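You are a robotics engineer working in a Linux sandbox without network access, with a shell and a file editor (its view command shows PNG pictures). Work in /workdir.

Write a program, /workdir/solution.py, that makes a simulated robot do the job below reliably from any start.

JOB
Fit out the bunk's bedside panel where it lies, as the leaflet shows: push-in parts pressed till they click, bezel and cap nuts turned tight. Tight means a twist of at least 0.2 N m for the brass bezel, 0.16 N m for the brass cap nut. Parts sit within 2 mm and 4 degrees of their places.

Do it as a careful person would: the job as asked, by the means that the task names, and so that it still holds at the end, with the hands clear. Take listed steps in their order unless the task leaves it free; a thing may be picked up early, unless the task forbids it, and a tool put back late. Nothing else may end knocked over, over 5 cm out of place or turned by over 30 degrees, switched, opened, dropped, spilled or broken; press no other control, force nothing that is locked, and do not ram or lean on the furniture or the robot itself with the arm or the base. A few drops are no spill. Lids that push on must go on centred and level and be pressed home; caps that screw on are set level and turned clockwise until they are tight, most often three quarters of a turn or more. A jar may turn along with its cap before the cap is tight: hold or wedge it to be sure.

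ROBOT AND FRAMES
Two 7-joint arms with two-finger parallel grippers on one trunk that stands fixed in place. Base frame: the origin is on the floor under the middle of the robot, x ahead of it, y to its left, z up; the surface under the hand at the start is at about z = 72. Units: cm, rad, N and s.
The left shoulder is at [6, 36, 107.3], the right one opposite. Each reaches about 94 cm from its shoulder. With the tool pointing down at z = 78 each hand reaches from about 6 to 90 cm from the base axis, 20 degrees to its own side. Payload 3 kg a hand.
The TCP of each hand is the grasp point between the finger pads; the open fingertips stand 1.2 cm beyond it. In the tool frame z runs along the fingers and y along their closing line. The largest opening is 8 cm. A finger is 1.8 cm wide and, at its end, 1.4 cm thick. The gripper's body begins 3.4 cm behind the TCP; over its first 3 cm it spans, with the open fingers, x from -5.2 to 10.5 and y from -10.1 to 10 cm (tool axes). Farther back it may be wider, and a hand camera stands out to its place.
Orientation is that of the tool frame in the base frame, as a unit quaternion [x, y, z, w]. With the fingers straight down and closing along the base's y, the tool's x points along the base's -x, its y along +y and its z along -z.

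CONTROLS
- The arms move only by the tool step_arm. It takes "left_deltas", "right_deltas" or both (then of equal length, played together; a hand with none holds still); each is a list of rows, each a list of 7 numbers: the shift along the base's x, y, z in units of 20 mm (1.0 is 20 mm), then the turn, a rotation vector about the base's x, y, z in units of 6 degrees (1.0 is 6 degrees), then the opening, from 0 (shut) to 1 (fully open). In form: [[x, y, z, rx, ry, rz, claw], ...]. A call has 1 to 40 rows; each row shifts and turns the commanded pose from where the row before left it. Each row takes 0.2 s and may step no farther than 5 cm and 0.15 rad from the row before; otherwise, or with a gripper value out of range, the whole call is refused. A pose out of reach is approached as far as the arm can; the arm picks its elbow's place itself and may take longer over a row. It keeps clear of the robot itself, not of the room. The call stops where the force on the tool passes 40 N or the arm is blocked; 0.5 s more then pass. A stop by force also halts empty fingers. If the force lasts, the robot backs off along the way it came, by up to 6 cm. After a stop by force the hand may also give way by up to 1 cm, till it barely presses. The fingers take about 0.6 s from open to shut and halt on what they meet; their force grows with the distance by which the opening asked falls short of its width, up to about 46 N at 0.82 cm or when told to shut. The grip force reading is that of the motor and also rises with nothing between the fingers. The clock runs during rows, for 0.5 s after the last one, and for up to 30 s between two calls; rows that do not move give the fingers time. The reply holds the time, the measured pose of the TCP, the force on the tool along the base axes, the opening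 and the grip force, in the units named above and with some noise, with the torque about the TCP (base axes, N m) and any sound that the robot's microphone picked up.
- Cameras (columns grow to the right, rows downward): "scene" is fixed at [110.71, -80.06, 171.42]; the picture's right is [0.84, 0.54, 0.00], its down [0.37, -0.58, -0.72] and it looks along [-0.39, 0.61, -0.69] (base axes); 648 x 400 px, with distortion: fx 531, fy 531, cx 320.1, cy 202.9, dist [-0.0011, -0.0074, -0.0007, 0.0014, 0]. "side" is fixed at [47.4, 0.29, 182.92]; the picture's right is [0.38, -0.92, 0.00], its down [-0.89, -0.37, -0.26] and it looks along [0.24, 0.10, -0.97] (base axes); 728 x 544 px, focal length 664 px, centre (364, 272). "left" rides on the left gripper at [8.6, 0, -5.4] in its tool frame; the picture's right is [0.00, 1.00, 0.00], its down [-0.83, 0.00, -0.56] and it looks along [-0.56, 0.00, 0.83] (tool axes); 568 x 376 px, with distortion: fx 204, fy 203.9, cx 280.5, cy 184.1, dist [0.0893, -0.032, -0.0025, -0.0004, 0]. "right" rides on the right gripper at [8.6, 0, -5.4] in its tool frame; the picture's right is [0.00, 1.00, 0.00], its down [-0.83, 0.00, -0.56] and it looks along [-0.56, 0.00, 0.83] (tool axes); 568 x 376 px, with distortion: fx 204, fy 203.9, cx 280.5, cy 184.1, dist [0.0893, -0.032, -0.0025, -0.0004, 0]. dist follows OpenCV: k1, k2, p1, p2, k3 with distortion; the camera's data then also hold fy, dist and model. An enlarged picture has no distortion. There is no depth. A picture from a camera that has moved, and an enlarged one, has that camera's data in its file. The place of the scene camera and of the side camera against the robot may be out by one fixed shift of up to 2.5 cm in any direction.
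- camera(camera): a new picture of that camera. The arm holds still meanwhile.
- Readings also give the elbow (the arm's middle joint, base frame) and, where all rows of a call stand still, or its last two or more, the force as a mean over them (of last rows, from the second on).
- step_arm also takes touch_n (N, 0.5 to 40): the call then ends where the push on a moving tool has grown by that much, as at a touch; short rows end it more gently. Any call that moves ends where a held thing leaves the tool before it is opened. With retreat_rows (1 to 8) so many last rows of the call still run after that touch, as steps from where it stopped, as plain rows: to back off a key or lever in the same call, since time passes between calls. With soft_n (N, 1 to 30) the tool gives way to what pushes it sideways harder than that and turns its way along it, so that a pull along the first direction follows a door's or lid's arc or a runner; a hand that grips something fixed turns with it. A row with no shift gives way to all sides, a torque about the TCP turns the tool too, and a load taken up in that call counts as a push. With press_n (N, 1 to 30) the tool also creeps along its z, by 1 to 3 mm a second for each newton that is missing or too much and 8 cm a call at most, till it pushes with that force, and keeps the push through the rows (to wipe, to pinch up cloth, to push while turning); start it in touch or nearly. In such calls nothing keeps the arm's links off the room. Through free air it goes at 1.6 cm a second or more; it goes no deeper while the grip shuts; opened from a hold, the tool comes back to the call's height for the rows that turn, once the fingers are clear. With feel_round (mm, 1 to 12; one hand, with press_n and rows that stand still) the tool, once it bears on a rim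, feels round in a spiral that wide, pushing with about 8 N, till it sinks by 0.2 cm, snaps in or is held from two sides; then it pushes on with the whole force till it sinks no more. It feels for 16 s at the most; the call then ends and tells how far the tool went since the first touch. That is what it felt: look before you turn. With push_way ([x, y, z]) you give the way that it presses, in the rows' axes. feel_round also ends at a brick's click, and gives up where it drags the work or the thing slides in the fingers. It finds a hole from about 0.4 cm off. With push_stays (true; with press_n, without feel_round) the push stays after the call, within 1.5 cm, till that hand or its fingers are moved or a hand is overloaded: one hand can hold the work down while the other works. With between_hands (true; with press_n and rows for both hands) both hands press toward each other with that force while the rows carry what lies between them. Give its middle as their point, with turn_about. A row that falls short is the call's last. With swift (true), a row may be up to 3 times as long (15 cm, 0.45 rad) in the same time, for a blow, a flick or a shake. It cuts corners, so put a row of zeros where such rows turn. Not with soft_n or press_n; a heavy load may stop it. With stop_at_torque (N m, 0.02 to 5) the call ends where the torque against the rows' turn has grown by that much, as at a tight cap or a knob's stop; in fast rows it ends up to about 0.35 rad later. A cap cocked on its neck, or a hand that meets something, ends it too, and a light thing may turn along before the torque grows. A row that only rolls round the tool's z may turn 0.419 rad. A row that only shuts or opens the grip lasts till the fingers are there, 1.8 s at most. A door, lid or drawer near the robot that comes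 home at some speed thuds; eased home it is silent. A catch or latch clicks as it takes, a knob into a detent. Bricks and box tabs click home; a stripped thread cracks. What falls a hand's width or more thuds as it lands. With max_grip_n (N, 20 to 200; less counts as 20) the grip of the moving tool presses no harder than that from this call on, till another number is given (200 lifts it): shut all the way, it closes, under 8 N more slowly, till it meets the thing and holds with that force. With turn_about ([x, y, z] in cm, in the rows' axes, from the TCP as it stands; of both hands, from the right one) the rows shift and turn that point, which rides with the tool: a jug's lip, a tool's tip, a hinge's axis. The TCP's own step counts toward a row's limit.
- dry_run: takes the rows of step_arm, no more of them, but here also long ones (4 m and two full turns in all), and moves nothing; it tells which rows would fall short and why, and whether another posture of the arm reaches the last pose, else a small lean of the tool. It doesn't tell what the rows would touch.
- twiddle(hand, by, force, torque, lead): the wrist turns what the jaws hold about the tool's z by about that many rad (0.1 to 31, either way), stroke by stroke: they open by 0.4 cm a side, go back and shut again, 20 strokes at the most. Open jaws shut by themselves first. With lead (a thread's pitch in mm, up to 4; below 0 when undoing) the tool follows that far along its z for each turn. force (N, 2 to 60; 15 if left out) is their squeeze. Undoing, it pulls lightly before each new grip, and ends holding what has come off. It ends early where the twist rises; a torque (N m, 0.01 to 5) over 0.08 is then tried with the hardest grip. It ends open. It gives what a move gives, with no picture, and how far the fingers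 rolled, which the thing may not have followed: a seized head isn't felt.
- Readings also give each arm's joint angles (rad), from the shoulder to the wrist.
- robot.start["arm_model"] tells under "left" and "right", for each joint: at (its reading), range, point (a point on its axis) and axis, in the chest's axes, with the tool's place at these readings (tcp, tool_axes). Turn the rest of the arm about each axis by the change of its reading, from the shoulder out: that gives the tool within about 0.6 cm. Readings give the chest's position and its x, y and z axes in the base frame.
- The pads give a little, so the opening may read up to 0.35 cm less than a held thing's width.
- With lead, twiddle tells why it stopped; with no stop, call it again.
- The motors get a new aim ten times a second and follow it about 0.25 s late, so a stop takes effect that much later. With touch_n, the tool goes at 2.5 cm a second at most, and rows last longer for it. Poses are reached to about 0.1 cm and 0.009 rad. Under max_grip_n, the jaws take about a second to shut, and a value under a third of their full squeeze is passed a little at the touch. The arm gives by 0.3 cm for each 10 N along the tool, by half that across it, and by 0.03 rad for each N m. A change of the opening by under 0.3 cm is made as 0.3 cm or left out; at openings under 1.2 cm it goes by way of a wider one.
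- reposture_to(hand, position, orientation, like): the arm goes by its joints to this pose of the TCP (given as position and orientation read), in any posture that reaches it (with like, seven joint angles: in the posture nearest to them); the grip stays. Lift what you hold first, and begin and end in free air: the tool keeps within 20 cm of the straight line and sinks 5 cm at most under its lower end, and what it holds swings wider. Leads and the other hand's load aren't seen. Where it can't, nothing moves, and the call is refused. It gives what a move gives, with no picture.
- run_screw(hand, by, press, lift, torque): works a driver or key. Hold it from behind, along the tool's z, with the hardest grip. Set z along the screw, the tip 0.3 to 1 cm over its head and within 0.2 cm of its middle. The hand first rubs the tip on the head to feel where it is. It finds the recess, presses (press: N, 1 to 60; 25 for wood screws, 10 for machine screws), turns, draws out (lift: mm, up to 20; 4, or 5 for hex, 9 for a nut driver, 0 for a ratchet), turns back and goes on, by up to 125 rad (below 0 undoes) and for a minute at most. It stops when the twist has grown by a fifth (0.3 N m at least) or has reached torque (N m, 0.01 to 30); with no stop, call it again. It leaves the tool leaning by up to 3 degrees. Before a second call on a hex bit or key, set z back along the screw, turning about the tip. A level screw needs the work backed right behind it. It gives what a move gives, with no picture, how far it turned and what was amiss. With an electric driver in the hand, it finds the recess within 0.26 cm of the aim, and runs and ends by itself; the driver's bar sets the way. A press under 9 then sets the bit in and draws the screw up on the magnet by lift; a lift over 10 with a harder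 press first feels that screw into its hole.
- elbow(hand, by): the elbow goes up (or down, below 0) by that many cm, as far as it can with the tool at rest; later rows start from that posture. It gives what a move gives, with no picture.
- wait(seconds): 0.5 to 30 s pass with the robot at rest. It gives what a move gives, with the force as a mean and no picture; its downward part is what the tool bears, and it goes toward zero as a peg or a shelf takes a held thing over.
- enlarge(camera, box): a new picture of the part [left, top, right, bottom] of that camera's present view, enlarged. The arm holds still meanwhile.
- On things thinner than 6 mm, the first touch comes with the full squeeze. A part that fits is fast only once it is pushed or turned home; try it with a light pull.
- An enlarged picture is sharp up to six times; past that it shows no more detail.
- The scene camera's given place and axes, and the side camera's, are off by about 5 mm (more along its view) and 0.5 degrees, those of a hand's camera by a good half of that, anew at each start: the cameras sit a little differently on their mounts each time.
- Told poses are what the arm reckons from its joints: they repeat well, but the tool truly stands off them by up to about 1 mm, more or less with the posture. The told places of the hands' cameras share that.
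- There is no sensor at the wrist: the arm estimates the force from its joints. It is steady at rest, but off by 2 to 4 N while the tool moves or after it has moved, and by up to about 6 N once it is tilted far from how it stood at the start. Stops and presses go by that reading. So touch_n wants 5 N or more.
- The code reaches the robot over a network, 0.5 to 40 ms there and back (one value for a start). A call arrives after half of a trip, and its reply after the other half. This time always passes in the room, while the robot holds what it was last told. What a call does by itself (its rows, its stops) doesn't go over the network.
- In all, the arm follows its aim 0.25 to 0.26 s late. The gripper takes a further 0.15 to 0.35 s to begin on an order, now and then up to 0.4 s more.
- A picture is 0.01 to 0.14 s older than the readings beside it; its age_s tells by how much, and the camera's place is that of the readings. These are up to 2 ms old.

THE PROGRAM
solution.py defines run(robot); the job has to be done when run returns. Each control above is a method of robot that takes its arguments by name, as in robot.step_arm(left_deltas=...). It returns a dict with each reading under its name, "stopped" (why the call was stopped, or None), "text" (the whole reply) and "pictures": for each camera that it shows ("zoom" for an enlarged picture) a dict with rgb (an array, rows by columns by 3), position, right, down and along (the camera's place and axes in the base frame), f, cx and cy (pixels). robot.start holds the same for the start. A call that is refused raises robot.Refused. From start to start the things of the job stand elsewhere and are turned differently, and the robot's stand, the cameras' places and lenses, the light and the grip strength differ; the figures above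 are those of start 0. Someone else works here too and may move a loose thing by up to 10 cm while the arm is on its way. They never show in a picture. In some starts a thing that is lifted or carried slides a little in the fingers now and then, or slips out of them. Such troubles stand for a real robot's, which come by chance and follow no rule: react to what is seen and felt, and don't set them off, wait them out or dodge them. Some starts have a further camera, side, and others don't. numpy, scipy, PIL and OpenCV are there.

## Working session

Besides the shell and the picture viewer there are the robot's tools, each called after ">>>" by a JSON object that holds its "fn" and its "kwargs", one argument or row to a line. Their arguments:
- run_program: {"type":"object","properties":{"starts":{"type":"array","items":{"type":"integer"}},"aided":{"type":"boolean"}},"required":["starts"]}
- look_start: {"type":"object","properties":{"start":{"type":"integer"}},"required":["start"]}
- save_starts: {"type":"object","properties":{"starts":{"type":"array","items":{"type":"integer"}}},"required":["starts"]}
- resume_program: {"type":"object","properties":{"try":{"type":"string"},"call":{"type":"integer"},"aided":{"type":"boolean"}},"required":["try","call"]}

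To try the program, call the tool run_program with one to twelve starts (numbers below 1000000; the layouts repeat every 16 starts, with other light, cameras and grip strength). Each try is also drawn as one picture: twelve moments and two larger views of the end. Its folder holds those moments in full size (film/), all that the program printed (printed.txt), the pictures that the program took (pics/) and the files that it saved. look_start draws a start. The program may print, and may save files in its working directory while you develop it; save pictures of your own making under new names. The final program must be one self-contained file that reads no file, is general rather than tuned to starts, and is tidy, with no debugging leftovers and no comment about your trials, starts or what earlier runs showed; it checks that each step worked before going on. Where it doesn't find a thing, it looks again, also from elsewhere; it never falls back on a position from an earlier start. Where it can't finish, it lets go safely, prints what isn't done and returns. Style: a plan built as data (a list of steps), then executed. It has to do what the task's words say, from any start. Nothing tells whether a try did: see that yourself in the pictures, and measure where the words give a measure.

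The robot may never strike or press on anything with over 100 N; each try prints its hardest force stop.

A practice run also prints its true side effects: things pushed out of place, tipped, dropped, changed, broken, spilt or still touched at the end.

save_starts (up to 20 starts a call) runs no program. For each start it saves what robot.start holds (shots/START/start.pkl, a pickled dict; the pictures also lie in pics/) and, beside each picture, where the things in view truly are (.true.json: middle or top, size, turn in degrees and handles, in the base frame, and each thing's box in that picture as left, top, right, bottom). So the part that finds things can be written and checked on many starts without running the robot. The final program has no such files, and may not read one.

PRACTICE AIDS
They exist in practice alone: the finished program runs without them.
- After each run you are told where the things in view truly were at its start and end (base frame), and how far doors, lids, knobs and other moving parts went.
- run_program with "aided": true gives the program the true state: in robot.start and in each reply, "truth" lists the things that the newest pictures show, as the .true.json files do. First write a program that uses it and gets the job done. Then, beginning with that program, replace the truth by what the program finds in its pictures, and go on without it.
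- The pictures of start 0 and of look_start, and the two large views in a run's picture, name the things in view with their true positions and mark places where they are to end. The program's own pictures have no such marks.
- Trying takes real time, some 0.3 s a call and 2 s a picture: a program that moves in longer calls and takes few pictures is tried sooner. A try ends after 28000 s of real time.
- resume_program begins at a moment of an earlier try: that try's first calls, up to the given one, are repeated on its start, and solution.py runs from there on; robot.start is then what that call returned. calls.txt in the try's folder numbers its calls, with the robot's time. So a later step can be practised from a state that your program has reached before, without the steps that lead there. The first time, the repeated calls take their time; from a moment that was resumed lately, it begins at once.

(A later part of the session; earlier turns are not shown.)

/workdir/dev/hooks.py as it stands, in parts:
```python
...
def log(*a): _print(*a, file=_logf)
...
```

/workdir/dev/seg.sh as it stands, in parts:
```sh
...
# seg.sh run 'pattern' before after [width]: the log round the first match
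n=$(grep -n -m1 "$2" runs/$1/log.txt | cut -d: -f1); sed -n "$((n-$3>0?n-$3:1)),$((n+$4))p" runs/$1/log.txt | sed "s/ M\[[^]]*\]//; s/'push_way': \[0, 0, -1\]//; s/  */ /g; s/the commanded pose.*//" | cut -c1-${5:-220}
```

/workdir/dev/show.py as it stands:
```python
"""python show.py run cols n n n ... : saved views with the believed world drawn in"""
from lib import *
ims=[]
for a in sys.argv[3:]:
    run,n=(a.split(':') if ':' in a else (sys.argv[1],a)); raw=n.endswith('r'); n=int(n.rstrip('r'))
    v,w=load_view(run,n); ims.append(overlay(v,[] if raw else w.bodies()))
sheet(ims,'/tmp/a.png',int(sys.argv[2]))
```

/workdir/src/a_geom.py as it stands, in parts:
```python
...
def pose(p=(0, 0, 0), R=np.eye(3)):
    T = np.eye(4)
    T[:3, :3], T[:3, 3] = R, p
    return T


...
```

>>> {"fn": "run_program", "kwargs": {
  "starts": [26,25,21,29,19,33,42,45]
}}

```text
start 26: the program ran to its end; ended at 1684 s after 735 calls; force stops 3, the hardest at 40 N; side effects: none; picture: runs/030_start26/film.png
truly, at the start (base frame, cm): opal lens middle [55.6, 18.1, 72.6], turned -23.0 degrees; ledge board middle [83.4, 28.5, 74.9], turned -90.0 degrees; book bar middle [57.9, -6.8, 72.5], turned -91.0 degrees; light can middle [61.6, 28.5, 73.9], turned -26.0 degrees; lamp module middle [63.5, 19.7, 73.4], turned -92.0 degrees; brass bezel middle [74.9, 46.0, 73.5], turned 178.0 degrees; mounting frame middle [62.5, -56.4, 73.7], turned 35.0 degrees; rocker insert middle [74.1, -26.9, 72.8], turned 92.0 degrees; charging insert middle [55.8, -26.0, 73.0], turned 77.0 degrees; dimmer insert middle [88.9, -31.3, 73.2], turned 55.0 degrees; switch cover middle [63.3, -30.8, 72.6], turned -95.0 degrees; dimmer knob middle [78.6, -43.5, 72.8],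 turned -123.0 degrees; left ledge bracket middle [75.9, 33.5, 76.7], turned -90.0 degrees; brass cap nut middle [53.6, -50.5, 72.9], turned 4.0 degrees; right ledge bracket middle [75.9, 23.5, 76.7], turned -90.0 degrees; brass cap nut middle [77.5, -49.0, 72.9], turned -110.0 degrees
truly, at the end (base frame, cm): opal lens middle [77.0, 6.9, 77.4], turned 17.0 degrees; ledge board middle [63.2, 1.6, 77.6], turned -90.0 degrees; book bar middle [67.3, 1.5, 80.6], turned -90.0 degrees; light can middle [76.9, 6.9, 74.6], turned -136.0 degrees; lamp module middle [76.9, 6.9, 76.1], turned -156.0 degrees; brass bezel middle [76.9, 6.9, 76.9], turned 134.0 degrees; mounting frame middle [77.5, -12.6, 74.2], turned -90.0 degrees; rocker insert middle [77.5, -9.6, 75.4], turned -90.0 degrees; charging insert middle [77.5, -12.4, 75.4], turned -90.0 degrees; dimmer insert middle [77.5, -15.5, 75.9], turned -90.0 degrees; switch cover middle [77.5, -12.6, 75.7], turned -90.0 degrees; dimmer knob middle [77.5, -15.5, 77.6], turned -72.0 degrees; left ledge bracket middle [65.2, 11.4, 78.0], turned -90.0 degrees; brass cap nut middle [67.2, -8.5, 82.0], turned 157.0 degrees; right ledge bracket middle [65.2, -8.6, 78.0], turned -90.0 degrees; brass cap nut middle [67.2, 11.5, 82.0], turned 32.0 degrees
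The panel is fitted out.
calls 735 pics 185 cpu 226 {'MOVE': 27, 'TROUBLE': 2, 'SEARCH': 2, 'LOCATE': 4, 'SLID': 0, 'PRESS': 2, 'heard: pop': 1, 'at 40 N': 3}

start 25: the program ran to its end; ended at 1462 s after 748 calls; force stops 0; side effects: bed light bezel is still touched; picture: runs/030_start25/film.png
truly, at the start (base frame, cm): opal lens middle [91.7, 24.6, 72.6], turned -176.0 degrees; ledge board middle [83.4, 23.5, 74.9], turned -90.0 degrees; book bar middle [55.1, -6.4, 72.5], turned -102.0 degrees; light can middle [78.7, 40.5, 73.9], turned -103.0 degrees; lamp module middle [62.1, 27.1, 73.4], turned 116.0 degrees; brass bezel middle [65.0, 36.9, 73.5], turned -101.0 degrees; mounting frame middle [56.6, -35.1, 73.7], turned -91.0 degrees; rocker insert middle [75.9, -60.5, 72.8], turned -18.0 degrees; charging insert middle [92.9, -36.1, 73.0], turned -144.0 degrees; dimmer insert middle [83.7, -53.4, 73.2], turned -38.0 degrees; switch cover middle [65.0, -39.5, 72.6], turned -94.0 degrees; dimmer knob middle [75.0, -50.3, 72.8], turned -61.0 degrees; left ledge bracket middle [75.9, 28.5, 76.7], turned -90.0 degrees; brass cap nut middle [73.7, -45.2, 72.9], turned -99.0 degrees; right ledge bracket middle [75.9, 18.5, 76.7], turned -90.0 degrees; brass cap nut middle [65.0, -29.9, 72.9], turned 68.0 degrees
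truly, at the end (base frame, cm): opal lens middle [76.9, 2.0, 77.5], turned 35.0 degrees; ledge board middle [66.0, 20.4, 74.5], turned 60.0 degrees; book bar middle [55.1, -6.4, 72.5], turned -102.0 degrees; light can middle [76.9, 2.0, 74.6], turned 122.0 degrees; lamp module middle [76.9, 2.0, 76.2], turned 164.0 degrees; brass bezel middle [55.9, 61.9, 97.0], turned 122.0 degrees; mounting frame middle [77.4, -17.5, 74.2], turned -90.0 degrees; rocker insert middle [77.4, -14.5, 75.4], turned -90.0 degrees; charging insert middle [77.4, -17.3, 75.4], turned -90.0 degrees; dimmer insert middle [77.4, -20.4, 75.9], turned -90.0 degrees; switch cover middle [77.4, -17.5, 75.7], turned -90.0 degrees; dimmer knob middle [77.4, -20.4, 77.6], turned -77.0 degrees; left ledge bracket middle [75.9, 28.5, 76.7], turned -90.0 degrees; brass cap nut middle [73.7, -45.2, 72.9], turned -99.0 degrees; right ledge bracket middle [75.9, 18.5, 76.7], turned -90.0 degrees; brass cap nut middle [65.0, -29.9, 72.9], turned 68.0 degrees
Stopped, because the brass bezel is nowhere to be seen. Not fitted: brass bezel, left ledge bracket, right ledge bracket, ledge board, book bar, brass cap nut, brass cap nut, peg, peg.
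calls 748 pics 201 cpu 314 {'MOVE': 25, 'TROUBLE': 8, 'SEARCH': 2, 'LOCATE': 13, 'SLID': 1, 'PRESS': 0, 'heard: pop': 0, 'at 40 N': 0}

start 21: the program ran to its end; ended at 1697 s after 704 calls; force stops 0; side effects: none; picture: runs/030_start21/film.png
truly, at the start (base frame, cm): opal lens middle [61.5, 20.7, 72.6], turned -71.0 degrees; ledge board middle [83.4, 23.5, 74.9], turned -90.0 degrees; book bar middle [56.4, -12.3, 72.5], turned -96.0 degrees; light can middle [92.1, 17.8, 73.9], turned 33.0 degrees; lamp module middle [69.6, 38.2, 73.4], turned 156.0 degrees; brass bezel middle [82.3, 40.3, 73.5], turned 65.0 degrees; mounting frame middle [56.8, -41.1, 73.7], turned -88.0 degrees; rocker insert middle [65.3, -50.6, 72.8], turned 87.0 degrees; charging insert middle [72.5, -33.0, 73.0], turned 62.0 degrees; dimmer insert middle [59.9, -52.3, 73.2], turned 75.0 degrees; switch cover middle [74.4, -58.2, 72.6], turned 39.0 degrees; dimmer knob middle [75.1, -48.5, 72.8], turned 147.0 degrees; left ledge bracket middle [75.9, 28.5, 76.7], turned -90.0 degrees; brass cap nut middle [69.7, -38.4, 72.9], turned 77.0 degrees; right ledge bracket middle [75.9, 18.5, 76.7], turned -90.0 degrees; brass cap nut middle [90.9, -38.2, 72.9], turned 171.0 degrees
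truly, at the end (base frame, cm): opal lens middle [77.0, 2.0, 77.4], turned 92.0 degrees; ledge board middle [63.2, -3.4, 77.6], turned -90.0 degrees; book bar middle [67.2, -3.5, 80.6], turned -90.0 degrees; light can middle [77.0, 2.0, 74.6], turned -49.0 degrees; lamp module middle [77.0, 2.0, 76.1], turned -133.0 degrees; brass bezel middle [77.0, 2.0, 76.9], turned -4.0 degrees; mounting frame middle [77.5, -17.5, 74.2], turned -90.0 degrees; rocker insert middle [77.5, -14.5, 75.4], turned -90.0 degrees; charging insert middle [77.5, -17.3, 75.4], turned -90.0 degrees; dimmer insert middle [77.5, -20.4, 75.9], turned -90.0 degrees; switch cover middle [77.5, -17.5, 75.7], turned -90.0 degrees; dimmer knob middle [77.5, -20.4, 77.6], turned 145.0 degrees; left ledge bracket middle [65.2, 6.5, 78.0], turned -90.0 degrees; brass cap nut middle [67.2, 6.5, 82.0], turned 80.0 degrees; right ledge bracket middle [65.2, -13.5, 78.0], turned -90.0 degrees; brass cap nut middle [67.2, -13.5, 82.0], turned -108.0 degrees
The panel is fitted out.
calls 704 pics 162 cpu 209 {'MOVE': 28, 'TROUBLE': 1, 'SEARCH': 1, 'LOCATE': 1, 'SLID': 0, 'PRESS': 0, 'heard: pop': 1, 'at 40 N': 0}

start 29: the program ran to its end; ended at 1485 s after 652 calls; force stops 0; side effects: none; picture: runs/030_start29/film.png
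truly, at the start (base frame, cm): opal lens middle [60.3, 45.2, 72.6], turned 104.0 degrees; ledge board middle [83.4, 28.5, 74.9], turned -90.0 degrees; book bar middle [55.8, -7.3, 72.5], turned -101.0 degrees; light can middle [56.3, 14.1, 73.9], turned -85.0 degrees; lamp module middle [66.5, 25.2, 73.4], turned 121.0 degrees; brass bezel middle [57.5, 24.6, 73.5], turned -71.0 degrees; mounting frame middle [56.3, -27.6, 73.7], turned -92.0 degrees; rocker insert middle [75.1, -42.6, 72.8], turned 62.0 degrees; charging insert middle [81.6, -49.4, 73.0], turned 178.0 degrees; dimmer insert middle [57.7, -50.1, 73.2], turned -31.0 degrees; switch cover middle [91.4, -30.0, 72.6], turned 178.0 degrees; dimmer knob middle [56.9, -40.6, 72.8], turned 3.0 degrees; left ledge bracket middle [75.9, 33.5, 76.7], turned -90.0 degrees; brass cap nut middle [64.7, -47.9, 72.9], turned 44.0 degrees; right ledge bracket middle [75.9, 23.5, 76.7], turned -90.0 degrees; brass cap nut middle [72.9, -26.9, 72.9], turned 169.0 degrees
truly, at the end (base frame, cm): opal lens middle [76.9, 7.1, 77.4], turned 13.0 degrees; ledge board middle [63.2, 1.7, 77.6], turned -90.0 degrees; book bar middle [67.1, 1.6, 80.6], turned -90.0 degrees; light can middle [76.9, 7.1, 74.6], turned 65.0 degrees; lamp module middle [76.9, 7.1, 76.1], turned -77.0 degrees; brass bezel middle [76.9, 7.1, 76.9], turned 50.0 degrees; mounting frame middle [77.4, -12.4, 74.2], turned -90.0 degrees; rocker insert middle [77.4, -9.4, 75.4], turned -90.0 degrees; charging insert middle [77.4, -12.2, 75.4], turned -90.0 degrees; dimmer insert middle [77.4, -15.3, 75.9], turned -90.0 degrees; switch cover middle [77.4, -12.4, 75.7], turned -90.0 degrees; dimmer knob middle [77.4, -15.3, 77.6], turned 124.0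 degrees; left ledge bracket middle [65.2, 11.6, 78.0], turned -90.0 degrees; brass cap nut middle [67.2, -8.4, 82.0], turned 122.0 degrees; right ledge bracket middle [65.2, -8.4, 78.0], turned -90.0 degrees; brass cap nut middle [67.2, 11.6, 82.0], turned -91.0 degrees
The panel is fitted out.
calls 652 pics 153 cpu 187 {'MOVE': 25, 'TROUBLE': 0, 'SEARCH': 0, 'LOCATE': 0, 'SLID': 0, 'PRESS': 0, 'heard: pop': 0, 'at 40 N': 0}

start 19: the program ran to its end; ended at 1555 s after 688 calls; force stops 0; side effects: none; picture: runs/030_start19/film.png
truly, at the start (base frame, cm): opal lens middle [56.2, 27.2, 72.6], turned 78.0 degrees; ledge board middle [83.4, 23.5, 74.9], turned -90.0 degrees; book bar middle [54.8, -14.4, 72.5], turned 79.0 degrees; light can middle [57.8, 15.5, 73.9], turned -173.0 degrees; lamp module middle [66.1, 30.7, 73.4], turned -17.0 degrees; brass bezel middle [67.3, 22.8, 73.5], turned -81.0 degrees; mounting frame middle [65.9, -60.9, 73.7], turned -1.0 degrees; rocker insert middle [92.7, -45.9, 72.8], turned -9.0 degrees; charging insert middle [85.2, -48.8, 73.0], turned -100.0 degrees; dimmer insert middle [88.2, -35.2, 73.2], turned -159.0 degrees; switch cover middle [63.3, -36.9, 72.6], turned -87.0 degrees; dimmer knob middle [87.5, -43.2, 72.8], turned -88.0 degrees; left ledge bracket middle [75.9, 28.5, 76.7], turned -90.0 degrees; brass cap nut middle [59.3, -49.0, 72.9], turned -91.0 degrees; right ledge bracket middle [75.9, 18.5, 76.7], turned -90.0 degrees; brass cap nut middle [54.3, -33.8, 72.9], turned 109.0 degrees
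truly, at the end (base frame, cm): opal lens middle [77.0, 2.0, 77.4], turned 10.0 degrees; ledge board middle [63.3, -3.5, 77.6], turned -90.0 degrees; book bar middle [67.3, -3.5, 80.6], turned 90.0 degrees; light can middle [77.0, 2.0, 74.6], turned 45.0 degrees; lamp module middle [77.0, 2.0, 76.1], turned -68.0 degrees; brass bezel middle [77.0, 2.0, 76.9], turned 173.0 degrees; mounting frame middle [77.5, -17.5, 74.2], turned -90.0 degrees; rocker insert middle [77.5, -14.5, 75.4], turned -90.0 degrees; charging insert middle [77.5, -17.3, 75.4], turned -90.0 degrees; dimmer insert middle [77.5, -20.4, 75.9], turned -90.0 degrees; switch cover middle [77.5, -17.5, 75.7], turned -90.0 degrees; dimmer knob middle [77.5, -20.4, 77.6], turned -162.0 degrees; left ledge bracket middle [65.3, 6.5, 78.0], turned -90.0 degrees; brass cap nut middle [67.3, 6.5, 82.0], turned -115.0 degrees; right ledge bracket middle [65.3, -13.5, 78.0], turned -90.0 degrees; brass cap nut middle [67.3, -13.5, 82.0], turned 112.0 degrees
The panel is fitted out.
calls 688 pics 157 cpu 193 {'MOVE': 26, 'TROUBLE': 0, 'SEARCH': 0, 'LOCATE': 0, 'SLID': 0, 'PRESS': 2, 'heard: pop': 1, 'at 40 N': 0}

start 33: the program ran to its end; ended at 2071 s after 905 calls; force stops 1, the hardest at 40 N; side effects: none; picture: runs/030_start33/film.png
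truly, at the start (base frame, cm): opal lens middle [58.5, 49.0, 72.6], turned -79.0 degrees; ledge board middle [83.4, 48.5, 74.9], turned -90.0 degrees; book bar middle [55.5, 16.1, 72.5], turned -84.0 degrees; light can middle [61.8, 40.4, 73.9], turned -118.0 degrees; lamp module middle [67.8, 55.6, 73.4], turned 9.0 degrees; brass bezel middle [93.2, 45.5, 73.5], turned 28.0 degrees; mounting frame middle [57.5, -14.7, 73.7], turned 84.0 degrees; rocker insert middle [65.1, -35.4, 72.8], turned 107.0 degrees; charging insert middle [73.0, -19.3, 73.0], turned 87.0 degrees; dimmer insert middle [64.4, -29.3, 73.2], turned -94.0 degrees; switch cover middle [68.6, -9.4, 72.6], turned -122.0 degrees; dimmer knob middle [64.3, -20.4, 72.8], turned 38.0 degrees; left ledge bracket middle [75.9, 53.5, 76.7], turned -90.0 degrees; brass cap nut middle [69.0, -25.6, 72.9], turned -91.0 degrees; right ledge bracket middle [75.9, 43.5, 76.7], turned -90.0 degrees; brass cap nut middle [59.7, -4.9, 72.9], turned -109.0 degrees
truly, at the end (base frame, cm): opal lens middle [76.9, 27.1, 77.4], turned 31.0 degrees; ledge board middle [63.1, 21.6, 77.6], turned 90.0 degrees; book bar middle [67.2, 21.6, 80.6], turned -90.0 degrees; light can middle [76.9, 27.0, 74.6], turned -6.0 degrees; lamp module middle [76.9, 27.0, 76.1], turned -159.0 degrees; brass bezel middle [76.9, 27.0, 76.9], turned 74.0 degrees; mounting frame middle [77.4, 7.5, 74.2], turned -90.0 degrees; rocker insert middle [77.4, 10.5, 75.4], turned -90.0 degrees; charging insert middle [77.4, 7.7, 75.4], turned -90.0 degrees; dimmer insert middle [77.4, 4.6, 75.9], turned -90.0 degrees; switch cover middle [77.4, 7.5, 75.7], turned -90.0 degrees; dimmer knob middle [77.4, 4.6, 77.6], turned -69.0 degrees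; left ledge bracket middle [65.2, 31.5, 78.0], turned -90.0 degrees; brass cap nut middle [69.9, -23.7, 73.2], turned -36.0 degrees; right ledge bracket middle [65.2, 11.5, 78.0], turned -90.0 degrees; brass cap nut middle [67.2, 31.5, 82.0], turned -95.0 degrees
Stopped, because the brass cap nut is not where it was. Not fitted: brass cap nut, peg, peg.
calls 905 pics 272 cpu 452 {'MOVE': 39, 'TROUBLE': 16, 'SEARCH': 16, 'LOCATE': 18, 'SLID': 0, 'PRESS': 3, 'heard: pop': 1, 'at 40 N': 1}

start 42: the program ran to its end; ended at 1525 s after 668 calls; force stops 1, the hardest at 40 N; side effects: none; picture: runs/030_start42/film.png
truly, at the start (base frame, cm): opal lens middle [55.6, 18.1, 72.6], turned -23.0 degrees; ledge board middle [83.4, 28.5, 74.9], turned -90.0 degrees; book bar middle [57.9, -6.8, 72.5], turned -91.0 degrees; light can middle [61.6, 28.5, 73.9], turned -26.0 degrees; lamp module middle [63.5, 19.7, 73.4], turned -92.0 degrees; brass bezel middle [74.9, 46.0, 73.5], turned 178.0 degrees; mounting frame middle [62.5, -56.4, 73.7], turned 35.0 degrees; rocker insert middle [74.1, -26.9, 72.8], turned 92.0 degrees; charging insert middle [55.8, -26.0, 73.0], turned 77.0 degrees; dimmer insert middle [88.9, -31.3, 73.2], turned 55.0 degrees; switch cover middle [63.3, -30.8, 72.6], turned -95.0 degrees; dimmer knob middle [78.6, -43.5, 72.8], turned -123.0 degrees; left ledge bracket middle [75.9, 33.5, 76.7], turned -90.0 degrees; brass cap nut middle [53.6, -50.5, 72.9], turned 4.0 degrees; right ledge bracket middle [75.9, 23.5, 76.7], turned -90.0 degrees; brass cap nut middle [77.5, -49.0, 72.9], turned -110.0 degrees
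truly, at the end (base frame, cm): opal lens middle [76.9, 7.1, 77.4], turned 164.0 degrees; ledge board middle [63.1, 1.8, 77.6], turned -90.0 degrees; book bar middle [67.1, 1.6, 80.6], turned -90.0 degrees; light can middle [76.9, 7.1, 74.6], turned -126.0 degrees; lamp module middle [76.9, 7.1, 76.1], turned -116.0 degrees; brass bezel middle [76.9, 7.1, 76.9], turned 157.0 degrees; mounting frame middle [77.4, -12.4, 74.2], turned -90.0 degrees; rocker insert middle [77.4, -9.4, 75.4], turned -91.0 degrees; charging insert middle [77.4, -12.2, 75.4], turned -90.0 degrees; dimmer insert middle [77.4, -15.3, 75.9], turned -90.0 degrees; switch cover middle [77.4, -12.4, 75.7], turned -90.0 degrees; dimmer knob middle [77.4, -15.3, 77.6], turned -49.0 degrees; left ledge bracket middle [65.2, 11.6, 78.0], turned -90.0 degrees; brass cap nut middle [67.2, -8.4, 82.0], turned 144.0 degrees; right ledge bracket middle [65.2, -8.4, 78.0], turned -90.0 degrees; brass cap nut middle [67.2, 11.6, 82.0], turned 139.0 degrees
The panel is fitted out.
calls 668 pics 154 cpu 176 {'MOVE': 25, 'TROUBLE': 0, 'SEARCH': 1, 'LOCATE': 1, 'SLID': 0, 'PRESS': 1, 'heard: pop': 0, 'at 40 N': 1}

start 45: the program ran to its end; ended at 1626 s after 713 calls; force stops 0; side effects: none; picture: runs/030_start45/film.png
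truly, at the start (base frame, cm): opal lens middle [60.3, 45.2, 72.6], turned 104.0 degrees; ledge board middle [83.4, 28.5, 74.9], turned -90.0 degrees; book bar middle [55.8, -7.3, 72.5], turned -101.0 degrees; light can middle [56.3, 14.1, 73.9], turned -85.0 degrees; lamp module middle [66.5, 25.2, 73.4], turned 121.0 degrees; brass bezel middle [57.5, 24.6, 73.5], turned -71.0 degrees; mounting frame middle [56.3, -27.6, 73.7], turned -92.0 degrees; rocker insert middle [75.1, -42.6, 72.8], turned 62.0 degrees; charging insert middle [81.6, -49.4, 73.0], turned 178.0 degrees; dimmer insert middle [57.7, -50.1, 73.2], turned -31.0 degrees; switch cover middle [91.4, -30.0, 72.6], turned 178.0 degrees; dimmer knob middle [56.9, -40.6, 72.8], turned 3.0 degrees; left ledge bracket middle [75.9, 33.5, 76.7], turned -90.0 degrees; brass cap nut middle [64.7, -47.9, 72.9], turned 44.0 degrees; right ledge bracket middle [75.9, 23.5, 76.7], turned -90.0 degrees; brass cap nut middle [72.9, -26.9, 72.9], turned 169.0 degrees
truly, at the end (base frame, cm): opal lens middle [76.9, 7.1, 77.4], turned 85.0 degrees; ledge board middle [63.2, 1.7, 77.6], turned -90.0 degrees; book bar middle [67.2, 1.6, 80.6], turned -90.0 degrees; light can middle [76.9, 7.1, 74.6], turned 136.0 degrees; lamp module middle [76.9, 7.1, 76.1], turned -4.0 degrees; brass bezel middle [76.9, 7.1, 76.9], turned -127.0 degrees; mounting frame middle [77.4, -12.4, 74.2], turned -90.0 degrees; rocker insert middle [77.4, -9.4, 75.4], turned -90.0 degrees; charging insert middle [77.4, -12.2, 75.4], turned -90.0 degrees; dimmer insert middle [77.4, -15.3, 75.9], turned 180.0 degrees; switch cover middle [77.4, -12.4, 75.7], turned -90.0 degrees; dimmer knob middle [77.4, -15.3, 77.6], turned 32.0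 degrees; left ledge bracket middle [65.2, 11.6, 78.0], turned -90.0 degrees; brass cap nut middle [67.2, -8.4, 82.0], turned 127.0 degrees; right ledge bracket middle [65.2, -8.4, 78.0], turned -90.0 degrees; brass cap nut middle [67.2, 11.6, 82.0], turned 162.0 degrees
The panel is fitted out.
calls 713 pics 175 cpu 223 {'MOVE': 28, 'TROUBLE': 2, 'SEARCH': 1, 'LOCATE': 2, 'SLID': 0, 'PRESS': 0, 'heard: pop': 1, 'at 40 N': 0}
```

```bash
cd /workdir; ev(){ grep -E "^(MOVE|LOCATE|TROUBLE|SEARCH|SLID|FITTED|PRESS|=== )" runs/$1/log.txt | sed 's/  */ /g' | cut -c1-${3:-175} | sed -n "/$2/,\$p"; }; ev 030_start25 "STEP 7" | grep -v "^LOCATE.*cover-" | head -30; echo; ev 030_start33 "STEP 14" | head -24
```

```text
=== STEP 7 opal lens cpu149
MOVE ledge board l g[0. 0. 4.3] w1.00 | [83.49 23.47 76.69] y-90.1 t-0.0 r0.0 -> put [66.01 20.51 76.29] y60.0 t-0.0 r-0.0 cost 10.6
MOVE opal lens l g[-0.42 0.42 1.7 ] w4.60 | [91.42 24.95 73.68] y135.0 t-44.9 r0.1 -> put [70. -0.79 76.85] y-150.0 t-45.0 r0.0 cost 16.2
TROUBLE in carry : the fingers met something beside the opal lens
LOCATE opal lens views[105, 106, 107] spot[91.73 24.65 72.58] -> [91.83 24.56 72.57] up[-0.01 0.01 1. ] x15 z-28 score33.7 cover0.88 q0.76 4.6s
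MOVE opal lens l g[-0.01 0.01 1.89] w4.60 | [91.83 24.56 73.81] y136.4 t-45.0 r-0.0 -> put [70.52 -0.49 77.04] y-148.3 t-45.5 r-0.1 cost 16.5 ROUGH
MOVE opal lens l g[0. 0. 1.4] w4.60 | [70.58 -0.42 76.55] y165.0 t-0.0 r0.0 -> SEAT [77.02 2.02 78.15] y-60.0 t0.0 r-0.0 cost 6.6
FITTED True
=== STEP 8 dimmer knob cpu171
MOVE dimmer knob r g[0. 0. 1.7] w2.20 | [ 75.13 -50.34 73.7 ] y120.0 t-0.1 r0.0 -> SEAT [ 77.54 -20.38 78.55] y105.0 t-0.0 r-0.0 cost 5.3
FITTED True
=== STEP 9 brass bezel cpu175
MOVE brass bezel l g[-0. 0. 1.8] w5.80 | [65.13 36.84 73.79] y75.0 t-0.1 r0.0 -> SEAT [77.02 2.02 77.25] y-60.0 t0.0 r-0.0 cost 6.7
TROUBLE in enter : the left arm was stopped: stopped in row 15 (left hand): the held thing left the tool; the commanded pose is now the measured one
SLID brass bezel [-0.41 -0.01 -0.3 ] [-0.01 38.59 0. ]
MOVE brass bezel l g[0. 0. 1.8] w5.80 | [70.58 7.84 78.03] y-90.0 t45.0 r0.0 -> put [70.52 -0.49 76.95] y-150.0 t-45.0 r0.0 cost 13.1
TROUBLE in sight : the brass bezel is not where it was
SEARCH brass bezel
LOCATE brass bezel views[128, 129, 130] spot[68.95 14.12 73.26] -> [68.89 13.91 74.52] up[-0.19 0.32 0.93] x151 z90 score49.1 cover0.73 q0.89 4.8s
MOVE brass bezel l g[-0.3 0.52 2.3 ] w5.80 | [68.88 13.65 75.5 ] y-90.7 t-8.2 r0.4 -> put [70. -0.79 77.45] y-150.0 t-30.0 r0.0 cost 13.1
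MOVE brass bezel l g[-0. 0. 1.8] w5.80 | [70.52 -0.51 76.95] y-30.0 t0.0 r-0.0 -> SEAT [77.02 2.02 77.25] y-60.0 t0.0 r-0.0 cost 6.6
TROUBLE in carry : the left arm was stopped: stopped in row 2 (left hand): the held thing left the tool; the commanded pose is now the measured one
TROUBLE in check_grip : the brass bezel does not sit in the fingers as it should
MOVE brass bezel l g[-0. 0. 2.3] w5.80 | [70.67 -0.54 77.45] y-30.0 t0.0 r-0.0 -> SEAT [77.02 2.02 77.75] y-60.0 t0.0 r-0.0 cost 6.7
TROUBLE in sight : the brass bezel is not where it was
SEARCH brass bezel
LOCATE brass bezel views[151, 152, 153] spot[82.88 21.58 74.88] -> [78.93 21.07 80.23] up[ 0.11 -0.87 -0.47] x93 z180 score1.8 cover0.13 q0.26 7.1s
LOCATE brass bezel views[165, 166, 167] spot[73.95 0.19 76.83] -> [70.82 0.69 79.57] up[-0.91 0.19 0.37] x4 z-26 score5.2 cover0.38 q0.15 6.9s
LOCATE brass bezel views[173, 174, 175] spot[73.67 25.41 75.87] -> [75.3 25.95 80.43] up[ 0.86 -0.47 0.17] x-123 z-16 score4.7 cover0.29 q0.14 6.7s
LOCATE brass bezel views[186, 187, 188] spot[68.32 29.74 74.07] -> [70.42 29.1 80.56] up[-0.25 -0.92 -0.3 ] x80 z174 score1.5 cover0.21 q0.13 7.1s

=== STEP 14 brass cap nut cpu179
MOVE brass cap nut l g[-0. 0. 1.7] w2.50 | [59.69 -5.04 73.65] y-105.0 t0.0 r-0.0 -> SEAT [67.26 31.48 82.8 ] y-75.0 t-0.0 r0.0 cost 5.2
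FITTED True
=== STEP 15 brass cap nut cpu185
MOVE brass cap nut r g[0. 0. 1.7] w2.50 | [ 69.06 -25.52 73.65] y150.0 t-0.0 r0.0 -> SEAT [67.26 11.48 82.8 ] y105.0 t0.0 r-0.0 cost 5.7
TROUBLE in carry : the right arm was stopped: stopped in row 2 (right hand): the held thing left the tool; the commanded pose is now the measured one
LOCATE brass cap nut views[155, 156, 157] spot[ 69.98 -23.76 73.18] -> [ 70.02 -23.46 73.19] up[-0.2 0.19 0.96] x-116 z-162 score5.0 cover0.48 q0.36 4.9s
SEARCH brass cap nut
MOVE brass cap nut r g[0.6 0. 1.7] w2.50 | [ 69.62 -24.5 73.78] y67.3 t30.0 r0.0 -> put [63.31 -0.04 76.8 ] y-60.0 t-60.0 r0.0 cost 12.7
TROUBLE in sight : the brass cap nut is not where it was
LOCATE brass cap nut views[163, 164, 165] spot[ 69.94 -23.72 73.18] -> [ 70.09 -23.65 72.68] up[ 0.17 -0.2 -0.96] x-9 z42 score5.3 cover0.49 q0.40 5.9s
SEARCH brass cap nut
MOVE brass cap nut r g[ 0.6 -0. 1.7] w2.50 | [ 69.61 -24.49 73.78] y67.4 t30.0 r0.0 -> put [63.31 -0.04 76.8 ] y-60.0 t-60.0 r0.0 cost 12.6
TROUBLE in sight : the brass cap nut is not where it was
LOCATE brass cap nut views[171, 172, 173] spot[ 69.95 -23.7 73.18] -> [ 70.12 -23.66 72.63] up[-0.23 0.19 -0.96] x172 z32 score5.4 cover0.49 q0.41 6.6s
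SEARCH brass cap nut
MOVE brass cap nut r g[0.6 0. 1.7] w2.50 | [ 69.61 -24.51 73.78] y67.1 t30.0 r0.0 -> put [63.31 -0.04 76.8 ] y-60.0 t-60.0 r0.0 cost 12.7
TROUBLE in sight : the brass cap nut is not where it was
LOCATE brass cap nut views[179, 180, 181] spot[ 69.99 -23.62 73.17] -> [ 69.97 -23.71 73.01] up[-0.18 -0.24 0.95] x137 z-169 score4.9 cover0.49 q0.33 5.9s
SEARCH brass cap nut
MOVE brass cap nut r g[0.6 0. 1.7] w2.50 | [ 69.58 -24.5 73.78] y65.1 t30.0 r-0.0 -> put [63.31 -0.04 76.8 ] y-60.0 t-60.0 r0.0 cost 12.7
TROUBLE in sight : the brass cap nut is not where it was
LOCATE brass cap nut views[187, 188, 189] spot[ 69.95 -23.72 73.18] -> [ 70.03 -23.47 73.2 ] up[-0.26 0.32 -0.91] x163 z37 score4.5 cover0.47 q0.38 5.1s
SEARCH brass cap nut
```

```bash
cd /workdir; cl(){ sed "s/ M\[[^]]*\]//; s/'push_way': \[0, 0, -1\]//; s/  */ /g; s/the commanded pose.*//; s/stopped in row//" | cut -c1-${1:-170}; }; sed -n '/STEP 9/,$p' runs/030_start25/log.txt | cl | sed -n '12,38p'; echo ...; sed -n '/STEP 9/,$p' runs/030_start25/log.txt | grep -B6 -A32 "TROUBLE in carry" | grep -v "      fit" | cl | head -34; echo; grep -B5 -A2 "TROUBLE in carry" runs/030_start33/log.txt | cl | head -9
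```

```text
 #504 923s l step5 {'touch_n': 10} -> [65.05 37. 73.71] y75.0 t-0.1 r-0.2 w6.76 F[0.1 0. 0.5] 
 #505 925s l step4 {'max_grip_n': 20} -> [65.05 37. 73.71] y74.9 t-0.1 r-0.2 w5.77 F[0.1 0. 0.5] 
 #506 926s l step2 -> [65.03 36.97 76.21] y75.0 t-0.1 r-0.2 w5.77 F[-1.4 0. -0.3] 
 #507 927s l step3 -> [65. 36.98 79.78] y74.9 t-0.1 r-0.2 w5.77 F[-0.1 0.4 -0.4] 
 #508 931s l step19 -> [74.34 10. 83.23] y-28.6 t0.1 r0.3 w3.35 F[-0.3 1.5 0.8]  15 (left hand): the held thing left the tool; 
TROUBLE in enter : the left arm was stopped:  15 (left hand): the held thing left the tool; 
RECOVER
 #509 932s l step3 -> [74.33 10.03 83.25] y-28.6 t0.1 r0.1 w0.91 F[-1.3 0.7 1.4] 
 #510 933s l step2 -> [74.33 10.04 85.24] y-28.6 t0.1 r0.1 w0.00 F[-0.1 0. 0.6] 
 #511 v122 l zoom2.0 
 fit ['brass bezel'] views[122] shift[0.03 0.03 0.06] turn[0.11 0.12 0. ] q0.20 len1312 
 fit ['brass bezel'] views[122] shift[-0.81 0. -0.78] turn[0.01 0.53 0. ] q0.24 len818 
 #512 v123 l zoom1.5 
 fit ['brass bezel'] views[123] shift[ 0.02 -0. -0.01] turn[ 0.02 0.03 -0. ] q0.19 len1005 
 fit ['brass bezel'] views[123] shift[-0.71 -0. -0.99] turn[-0.13 26.2 0.03] q0.18 len316 
 fit ['brass bezel'] views[123] shift[-0.14 0.01 -0.56] turn[ 0.06 -4.92 0.02] q0.30 len894 
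 fit ['brass bezel'] views[123] shift[-0.36 -0.01 -0.82] turn[ 0.04 18.89 -0.02] q0.21 len335 
 fit ['brass bezel'] views[123] shift[-0.25 0.02 -0.55] turn[0.03 8.18 0.02] q0.30 len889 
 fit ['brass bezel'] views[123] shift[-0.1 -0.01 -0.41] turn[-0.01 8.59 0.01] q0.35 len361 
 fit ['brass bezel'] views[123] shift[-0.12 -0. 0.28] turn[-0.03 4.82 0. ] q0.34 len774 
 fit ['brass bezel'] views[123] shift[-0.45 -0.04 0.16] turn[-0.06 15.42 -0.03] q0.30 len820 
 fit ['brass bezel'] views[123] shift[-0.05 -0.03 0.07] turn[ 0.05 -15.9 0.01] q0.32 len861 
 fit ['brass bezel'] views[123] shift[ 0.09 0.02 -0.07] turn[-0.05 0.02 -0. ] q0.24 len1103 
 fit ['brass bezel'] views[123] shift[ 0.04 0. -0.04] turn[ 0.02 3.91 -0.01] q0.23 len525 
 fit ['brass bezel'] views[123] shift[-0.44 -0.01 -0.16] turn[-0. 7.53 -0. ] q0.31 len698 
 fit ['brass bezel'] views[123] shift[-0.61 0. -0.42] turn[-0.11 5.27 -0.02] q0.32 len843 
 fit ['brass bezel'] views[123] shift[-0.01 0. -0.02] turn[-0.01 -3.91 -0. ] q0.29 len702 
...
 #560 v135 l zoom2.5 
 #561 1030s l step2 -> [70.58 -0.4 79.65] y-30.3 t-0.3 r-0.6 w6.71 F[-1.3 0.8 -0.8] 
 #562 1031s l step5 {'touch_n': 10} -> [70.51 -0.45 76.83] y-29.7 t0.1 r0.0 w6.71 F[ 0. -0.1 1.1] 
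 #563 1033s l step4 {'max_grip_n': 20} -> [70.51 -0.44 76.84] y-29.7 t0.1 r0.0 w5.75 F[-0.3 0.4 1.5] 
 #564 1034s l step2 -> [70.55 -0.42 79.36] y-29.7 t0.1 r0.0 w5.10 F[-1. 1.2 1.9]  2 (left hand): the held thing left the tool; 
TROUBLE in carry : the left arm was stopped:  2 (left hand): the held thing left the tool; 
RECOVER
 #565 1035s l step3 -> [70.55 -0.42 79.36] y-29.7 t0.1 r0.0 w2.26 F[-1. 1.4 1.9] 
 #566 1036s l step2 -> [70.52 -0.44 81.36] y-29.7 t0.4 r-0.0 w0.00 F[-2.1 -0.9 1.5] 
 #567 v136 l zoom1.9 
 #568 v137 l zoom1.5 
TROUBLE in check_grip : the brass bezel does not sit in the fingers as it should
 #569 1040s l step2 -> [70.51 -0.44 82.38] y-29.7 t0.2 r0.1 w0.00 F[0.5 0. 1.9] 
 #570 1042s l step3 -> [70.5 -0.44 82.38] y-30.1 t-0.2 r-0.1 w0.00 F[0.8 1.2 1.3] 
 #571 1042s l step2 -> [70.46 -0.45 79.7 ] y-30.1 t-0.2 r-0.1 w0.00 F[-0.2 0.1 1. ] 
 #572 1044s l step2 -> [70.45 -0.45 79.72] y-29.5 t0.4 r-0.0 w0.00 F[-1.6 -0.9 -0.4] 
 #573 1046s l step9 {'touch_n': 7} -> [70.6 -0.49 77.18] y-30.1 t0.2 r0.1 w0.00 F[1.4 1.1 0.8]  9 (left hand): TOUCH; 
 #574 1047s l step3 {'touch_n': 7} -> [70.63 -0.52 77.13] y-30.0 t0.4 r-0.0 w0.00 F[1.4 1.2 7.2] 
 let go at [-1.35 7.94 -0. ] tilt0.0
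 #575 1053s l step3 -> [70.61 -0.51 77.14] y-30.1 t0.2 r0.1 w0.00 F[0.8 1.3 1.6] 

 fit ['brass cap nut'] views[152] shift[0.03 0.02 0.02] turn[0.03 0.05 0. ] q0.78 len1014 
 #642 1432s r step2 -> [ 69.06 -25.52 75.28] y150.0 t0.4 r-0.1 w3.48 F[ 0.2 1. -0.5] 
 #643 1433s r step4 {'touch_n': 10} -> [ 69.02 -25.45 73.71] y150.0 t-0.2 r-0.2 w3.48 F[ 0.2 0.5 -0.6] 
 #644 1436s r step4 {'max_grip_n': 20} -> [ 69.02 -25.45 73.72] y150.0 t-0.2 r-0.2 w2.39 F[ 0.4 0.6 -0.5] 
 #645 1437s r step2 -> [ 69. -25.47 76.19] y150.0 t-0.2 r-0.1 w1.01 F[ 0.6 1.5 -0.7]  2 (right hand): the held thing left the tool; 
TROUBLE in carry : the right arm was stopped:  2 (right hand): the held thing left the tool; 
RECOVER
 #646 1438s r step3 -> [ 68.99 -25.48 76.19] y150.0 t-0.2 r-0.1 w0.00 F[ 1.1 1.7 -0.4] 
```

```bash
cd /workdir; cat > dev/ev.sh <<'E'
#!/bin/bash
# the troubles of some runs, each with the move it happened in
for d in "$@"; do echo "== $d"; awk '/^MOVE/{n++; m=$0; shown=0} /^(TROUBLE|SLID|SEARCH|PRESS|LOCATE|DROPPED|   TRUE)|at 40 N|FITTED False/{ if(!shown){print "m" n, m; shown=1}; print "   " $0}' /workdir/runs/$d/log.txt | sed "s/ M\[[^]]*\]//; s/  */ /g; s/the commanded pose.*//; s/the [a-z]* arm was stopped: stopped in row//; s/ views\[/ v[/; s/ spot\[[^]]*\]//" | cut -c1-${W:-150} | head -${N:-14}; done
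E
chmod +x dev/ev.sh; dev/ev.sh 030_start26 030_start21 030_start45 030_start42; N=12 dev/ev.sh 030_start25; cd dev; python show.py 030_start33 3 155 156 157 >/dev/null
```

```text
== 030_start26
m1 MOVE mounting frame r g[ 4.71 -0.15 3.9 ] w1.18 | [ 66.52 -53.82 75.91] y-55.1 t-0.0 r0.1 -> SEAT [ 77.33 -17.18 76.41] y180.0 t-0.0 r-0.0 cost 9.5
 #87 164s r step21 {'press_n': 25, 'push_way': [0, 0, -1], 'soft_n': 6} -> [ 77.41 -17.2 76.54] y-180.0 t-0.0 r0.1 w1.09 F[-1.4 2.7 -1.5] stopped in r
 #88 165s r step21 {'press_n': 30, 'push_way': [0, 0, -1], 'soft_n': 6} -> [ 77.43 -17.22 76.4 ] y-180.0 t-0.0 r0.0 w1.09 F[-3.4 2.6 4.2] stopped in r
 PRESS mounting frame
m12 MOVE dimmer knob r g[ 0. -0. 1.7] w2.20 | [ 78.65 -43.48 73.71] y105.0 t-0.0 r-0.0 -> SEAT [ 77.48 -15.38 78.56] y90.0 t0.0 r-0.0 cost 5.3
 TROUBLE in sight : the dimmer knob is not where it was
 LOCATE dimmer knob v[99, 100, 101] -> [ 73.39 -39.78 73. ] up[-0. 0. 1.] x-62 z-133 score11.3 cover0.71 q0.84 4.3s
m15 MOVE book bar l g[-0. -0. 2.2] w0.00 | [57.84 -6.9 74.21] y-0.0 t-0.0 r0.0 -> DRAG [56.31 -5.62 74.21] y-0.0 t-0.0 r0.0 cost 9.7 ROUGH
 #417 812s l step3 {'touch_n': 7} -> [57.95 -6.73 74.2 ] y-0.1 t0.1 r0.0 w0.00 F[-1.2 2.2 0.4] stopped in row 3 (left hand): the force on the tool pas
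 LOCATE book bar v[116, 117, 118] -> [55.23 -4.26 84.78] up[-0.82 0.45 0.34] x-5 z-63 score-11.0 cover-0.12 q0.16 7.3s
m18 MOVE ledge board l g[-2.5 0. 3.5] w1.00 | [83.39 30.93 75.91] y-90.1 t-0.0 r0.0 -> SEAT [63.24 4.03 78.66] y-90.0 t-0.0 r0.0 cost 5.1
 PRESS ledge board
 SEARCH book bar
m19 MOVE book bar l g[ 0. -0. 2.2] w0.00 | [56.52 -5.69 74.2 ] y30.0 t0.0 r-0.0 -> DRAG [55.91 -9.14 74.2 ] y30.0 t0.0 r-0.0 cost 10.4 ROUGH
== 030_start21
m17 MOVE book bar l g[ 3. -0. 1.6] w1.80 | [57.03 -5.79 73.56] y-95.9 t-0.0 r0.0 -> put [67.44 32.05 73.57] y-119.9 t0.0 r0.0 cost 11.5
 TROUBLE in sight : the book bar is not where it was
 LOCATE book bar v[111, 112, 113] -> [ 55.73 -14.01 87.17] up[-0.7 -0.14 -0.7 ] x4 z167 score-10.3 cover-0.10 q0.15 7.3s
m18 MOVE ledge board l g[-2.5 -0. 3.5] w1.00 | [83.36 25.91 75.87] y-90.0 t-0.0 r0.0 -> SEAT [63.24 -1.05 78.62] y-89.9 t0.0 r0.0 cost 5.1
 SEARCH book bar
== 030_start45
m3 MOVE rocker insert r g[0.9 0. 1.8] w2.40 | [ 75. -43.01 73.72] y61.6 t30.0 r-0.0 -> put [ 63.44 -20.35 76.97] y-59.9 t-60.0 r-0.0 cost 12.1
 TROUBLE in sight : the rocker insert is not where it was
 LOCATE rocker insert v[58, 59, 60] -> [ 82.3 -40.8 72.92] up[ 1. -0. -0.] x167 z-120 score26.5 cover0.90 q0.88 5.8s
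m11 MOVE dimmer insert r g[0. 0. 3.3] w2.36 | [ 63.04 -19.59 78.47] y120.1 t-0.0 r0.0 -> SEAT [ 77.49 -15.45 77.22] y90.1 t-0.0 r-0.0 cost 5.3
 TROUBLE in enter :  6 (right hand): the held thing left the tool; 
 SEARCH dimmer insert
 LOCATE dimmer insert v[92, 93, 94] -> [ 65.29 -19.1 76.32] up[ 1. -0. 0.] x96 z-164 score18.7 cover0.40 q0.86 6.2s
== 030_start42
m1 MOVE mounting frame r g[ 4.71 -0.15 3.9 ] w1.18 | [ 66.51 -53.85 75.94] y-55.1 t-0.0 r0.1 -> SEAT [ 77.39 -17.23 76.44] y180.0 t-0.0 r-0.0 cost 9.5
 #78 157s r step21 {'press_n': 30, 'push_way': [0, 0, -1], 'soft_n': 6} -> [ 77.25 -17.16 76.35] y-180.0 t-0.0 r0.0 w1.09 F[-1. -2.6 11.3] stopped in 
 PRESS mounting frame
m14 MOVE book bar l g[-0. -0. 2.2] w0.00 | [57.92 -6.88 74.23] y-0.0 t0.0 r0.0 -> DRAG [56.39 -5.59 74.23] y-0.0 t0.0 r0.0 cost 9.7 ROUGH
 LOCATE book bar v[99, 100, 101] -> [56.25 -6.78 84.26] up[-0.71 -0.56 -0.42] x-5 z113 score-17.5 cover-0.47 q0.13 7.9s
m17 MOVE ledge board l g[-2.5 -0. 3.5] w1.00 | [83.73 30.85 75.93] y-91.2 t-0.0 r0.0 -> SEAT [63.3 3.99 78.69] y-90.0 t-0.0 r0.0 cost 5.1
 SEARCH book bar
== 030_start25
m5 MOVE rocker insert r g[ 0. -0. 3.3] w1.60 | [ 63.09 -24.47 78.45] y-180.0 t-0.0 r0.0 -> SEAT [ 77.53 -14.46 77.2 ] y-180.0 t-0.0 r0.0 cost 5.4
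 TROUBLE in enter :  6 (right hand): the held thing left the tool; 
 LOCATE rocker insert v[56, 57, 58] -> [ 67.52 -20.32 76.58] up[-0.02 1. 0.02] x-50 z-140 score15.2 cover0.73 q0.69 6.1s
m17 MOVE opal lens l g[-0.42 0.42 1.7 ] w4.60 | [91.42 24.95 73.68] y135.0 t-44.9 r0.1 -> put [70. -0.79 76.85] y-150.0 t-45.0 r0.0 cost 16.2
 TROUBLE in carry : the fingers met something beside the opal lens
 LOCATE opal lens v[105, 106, 107] -> [91.83 24.56 72.57] up[-0.01 0.01 1. ] x15 z-28 score33.7 cover0.88 q0.76 4.6s
m21 MOVE brass bezel l g[-0. 0. 1.8] w5.80 | [65.13 36.84 73.79] y75.0 t-0.1 r0.0 -> SEAT [77.02 2.02 77.25] y-60.0 t0.0 r-0.0 cost 6.7
 TROUBLE in enter :  15 (left hand): the held thing left the tool; 
 SLID brass bezel [-0.41 -0.01 -0.3 ] [-0.01 38.59 0. ]
m22 MOVE brass bezel l g[0. 0. 1.8] w5.80 | [70.58 7.84 78.03] y-90.0 t45.0 r0.0 -> put [70.52 -0.49 76.95] y-150.0 t-45.0 r0.0 cost 13.1
 TROUBLE in sight : the brass bezel is not where it was
 SEARCH brass bezel
```

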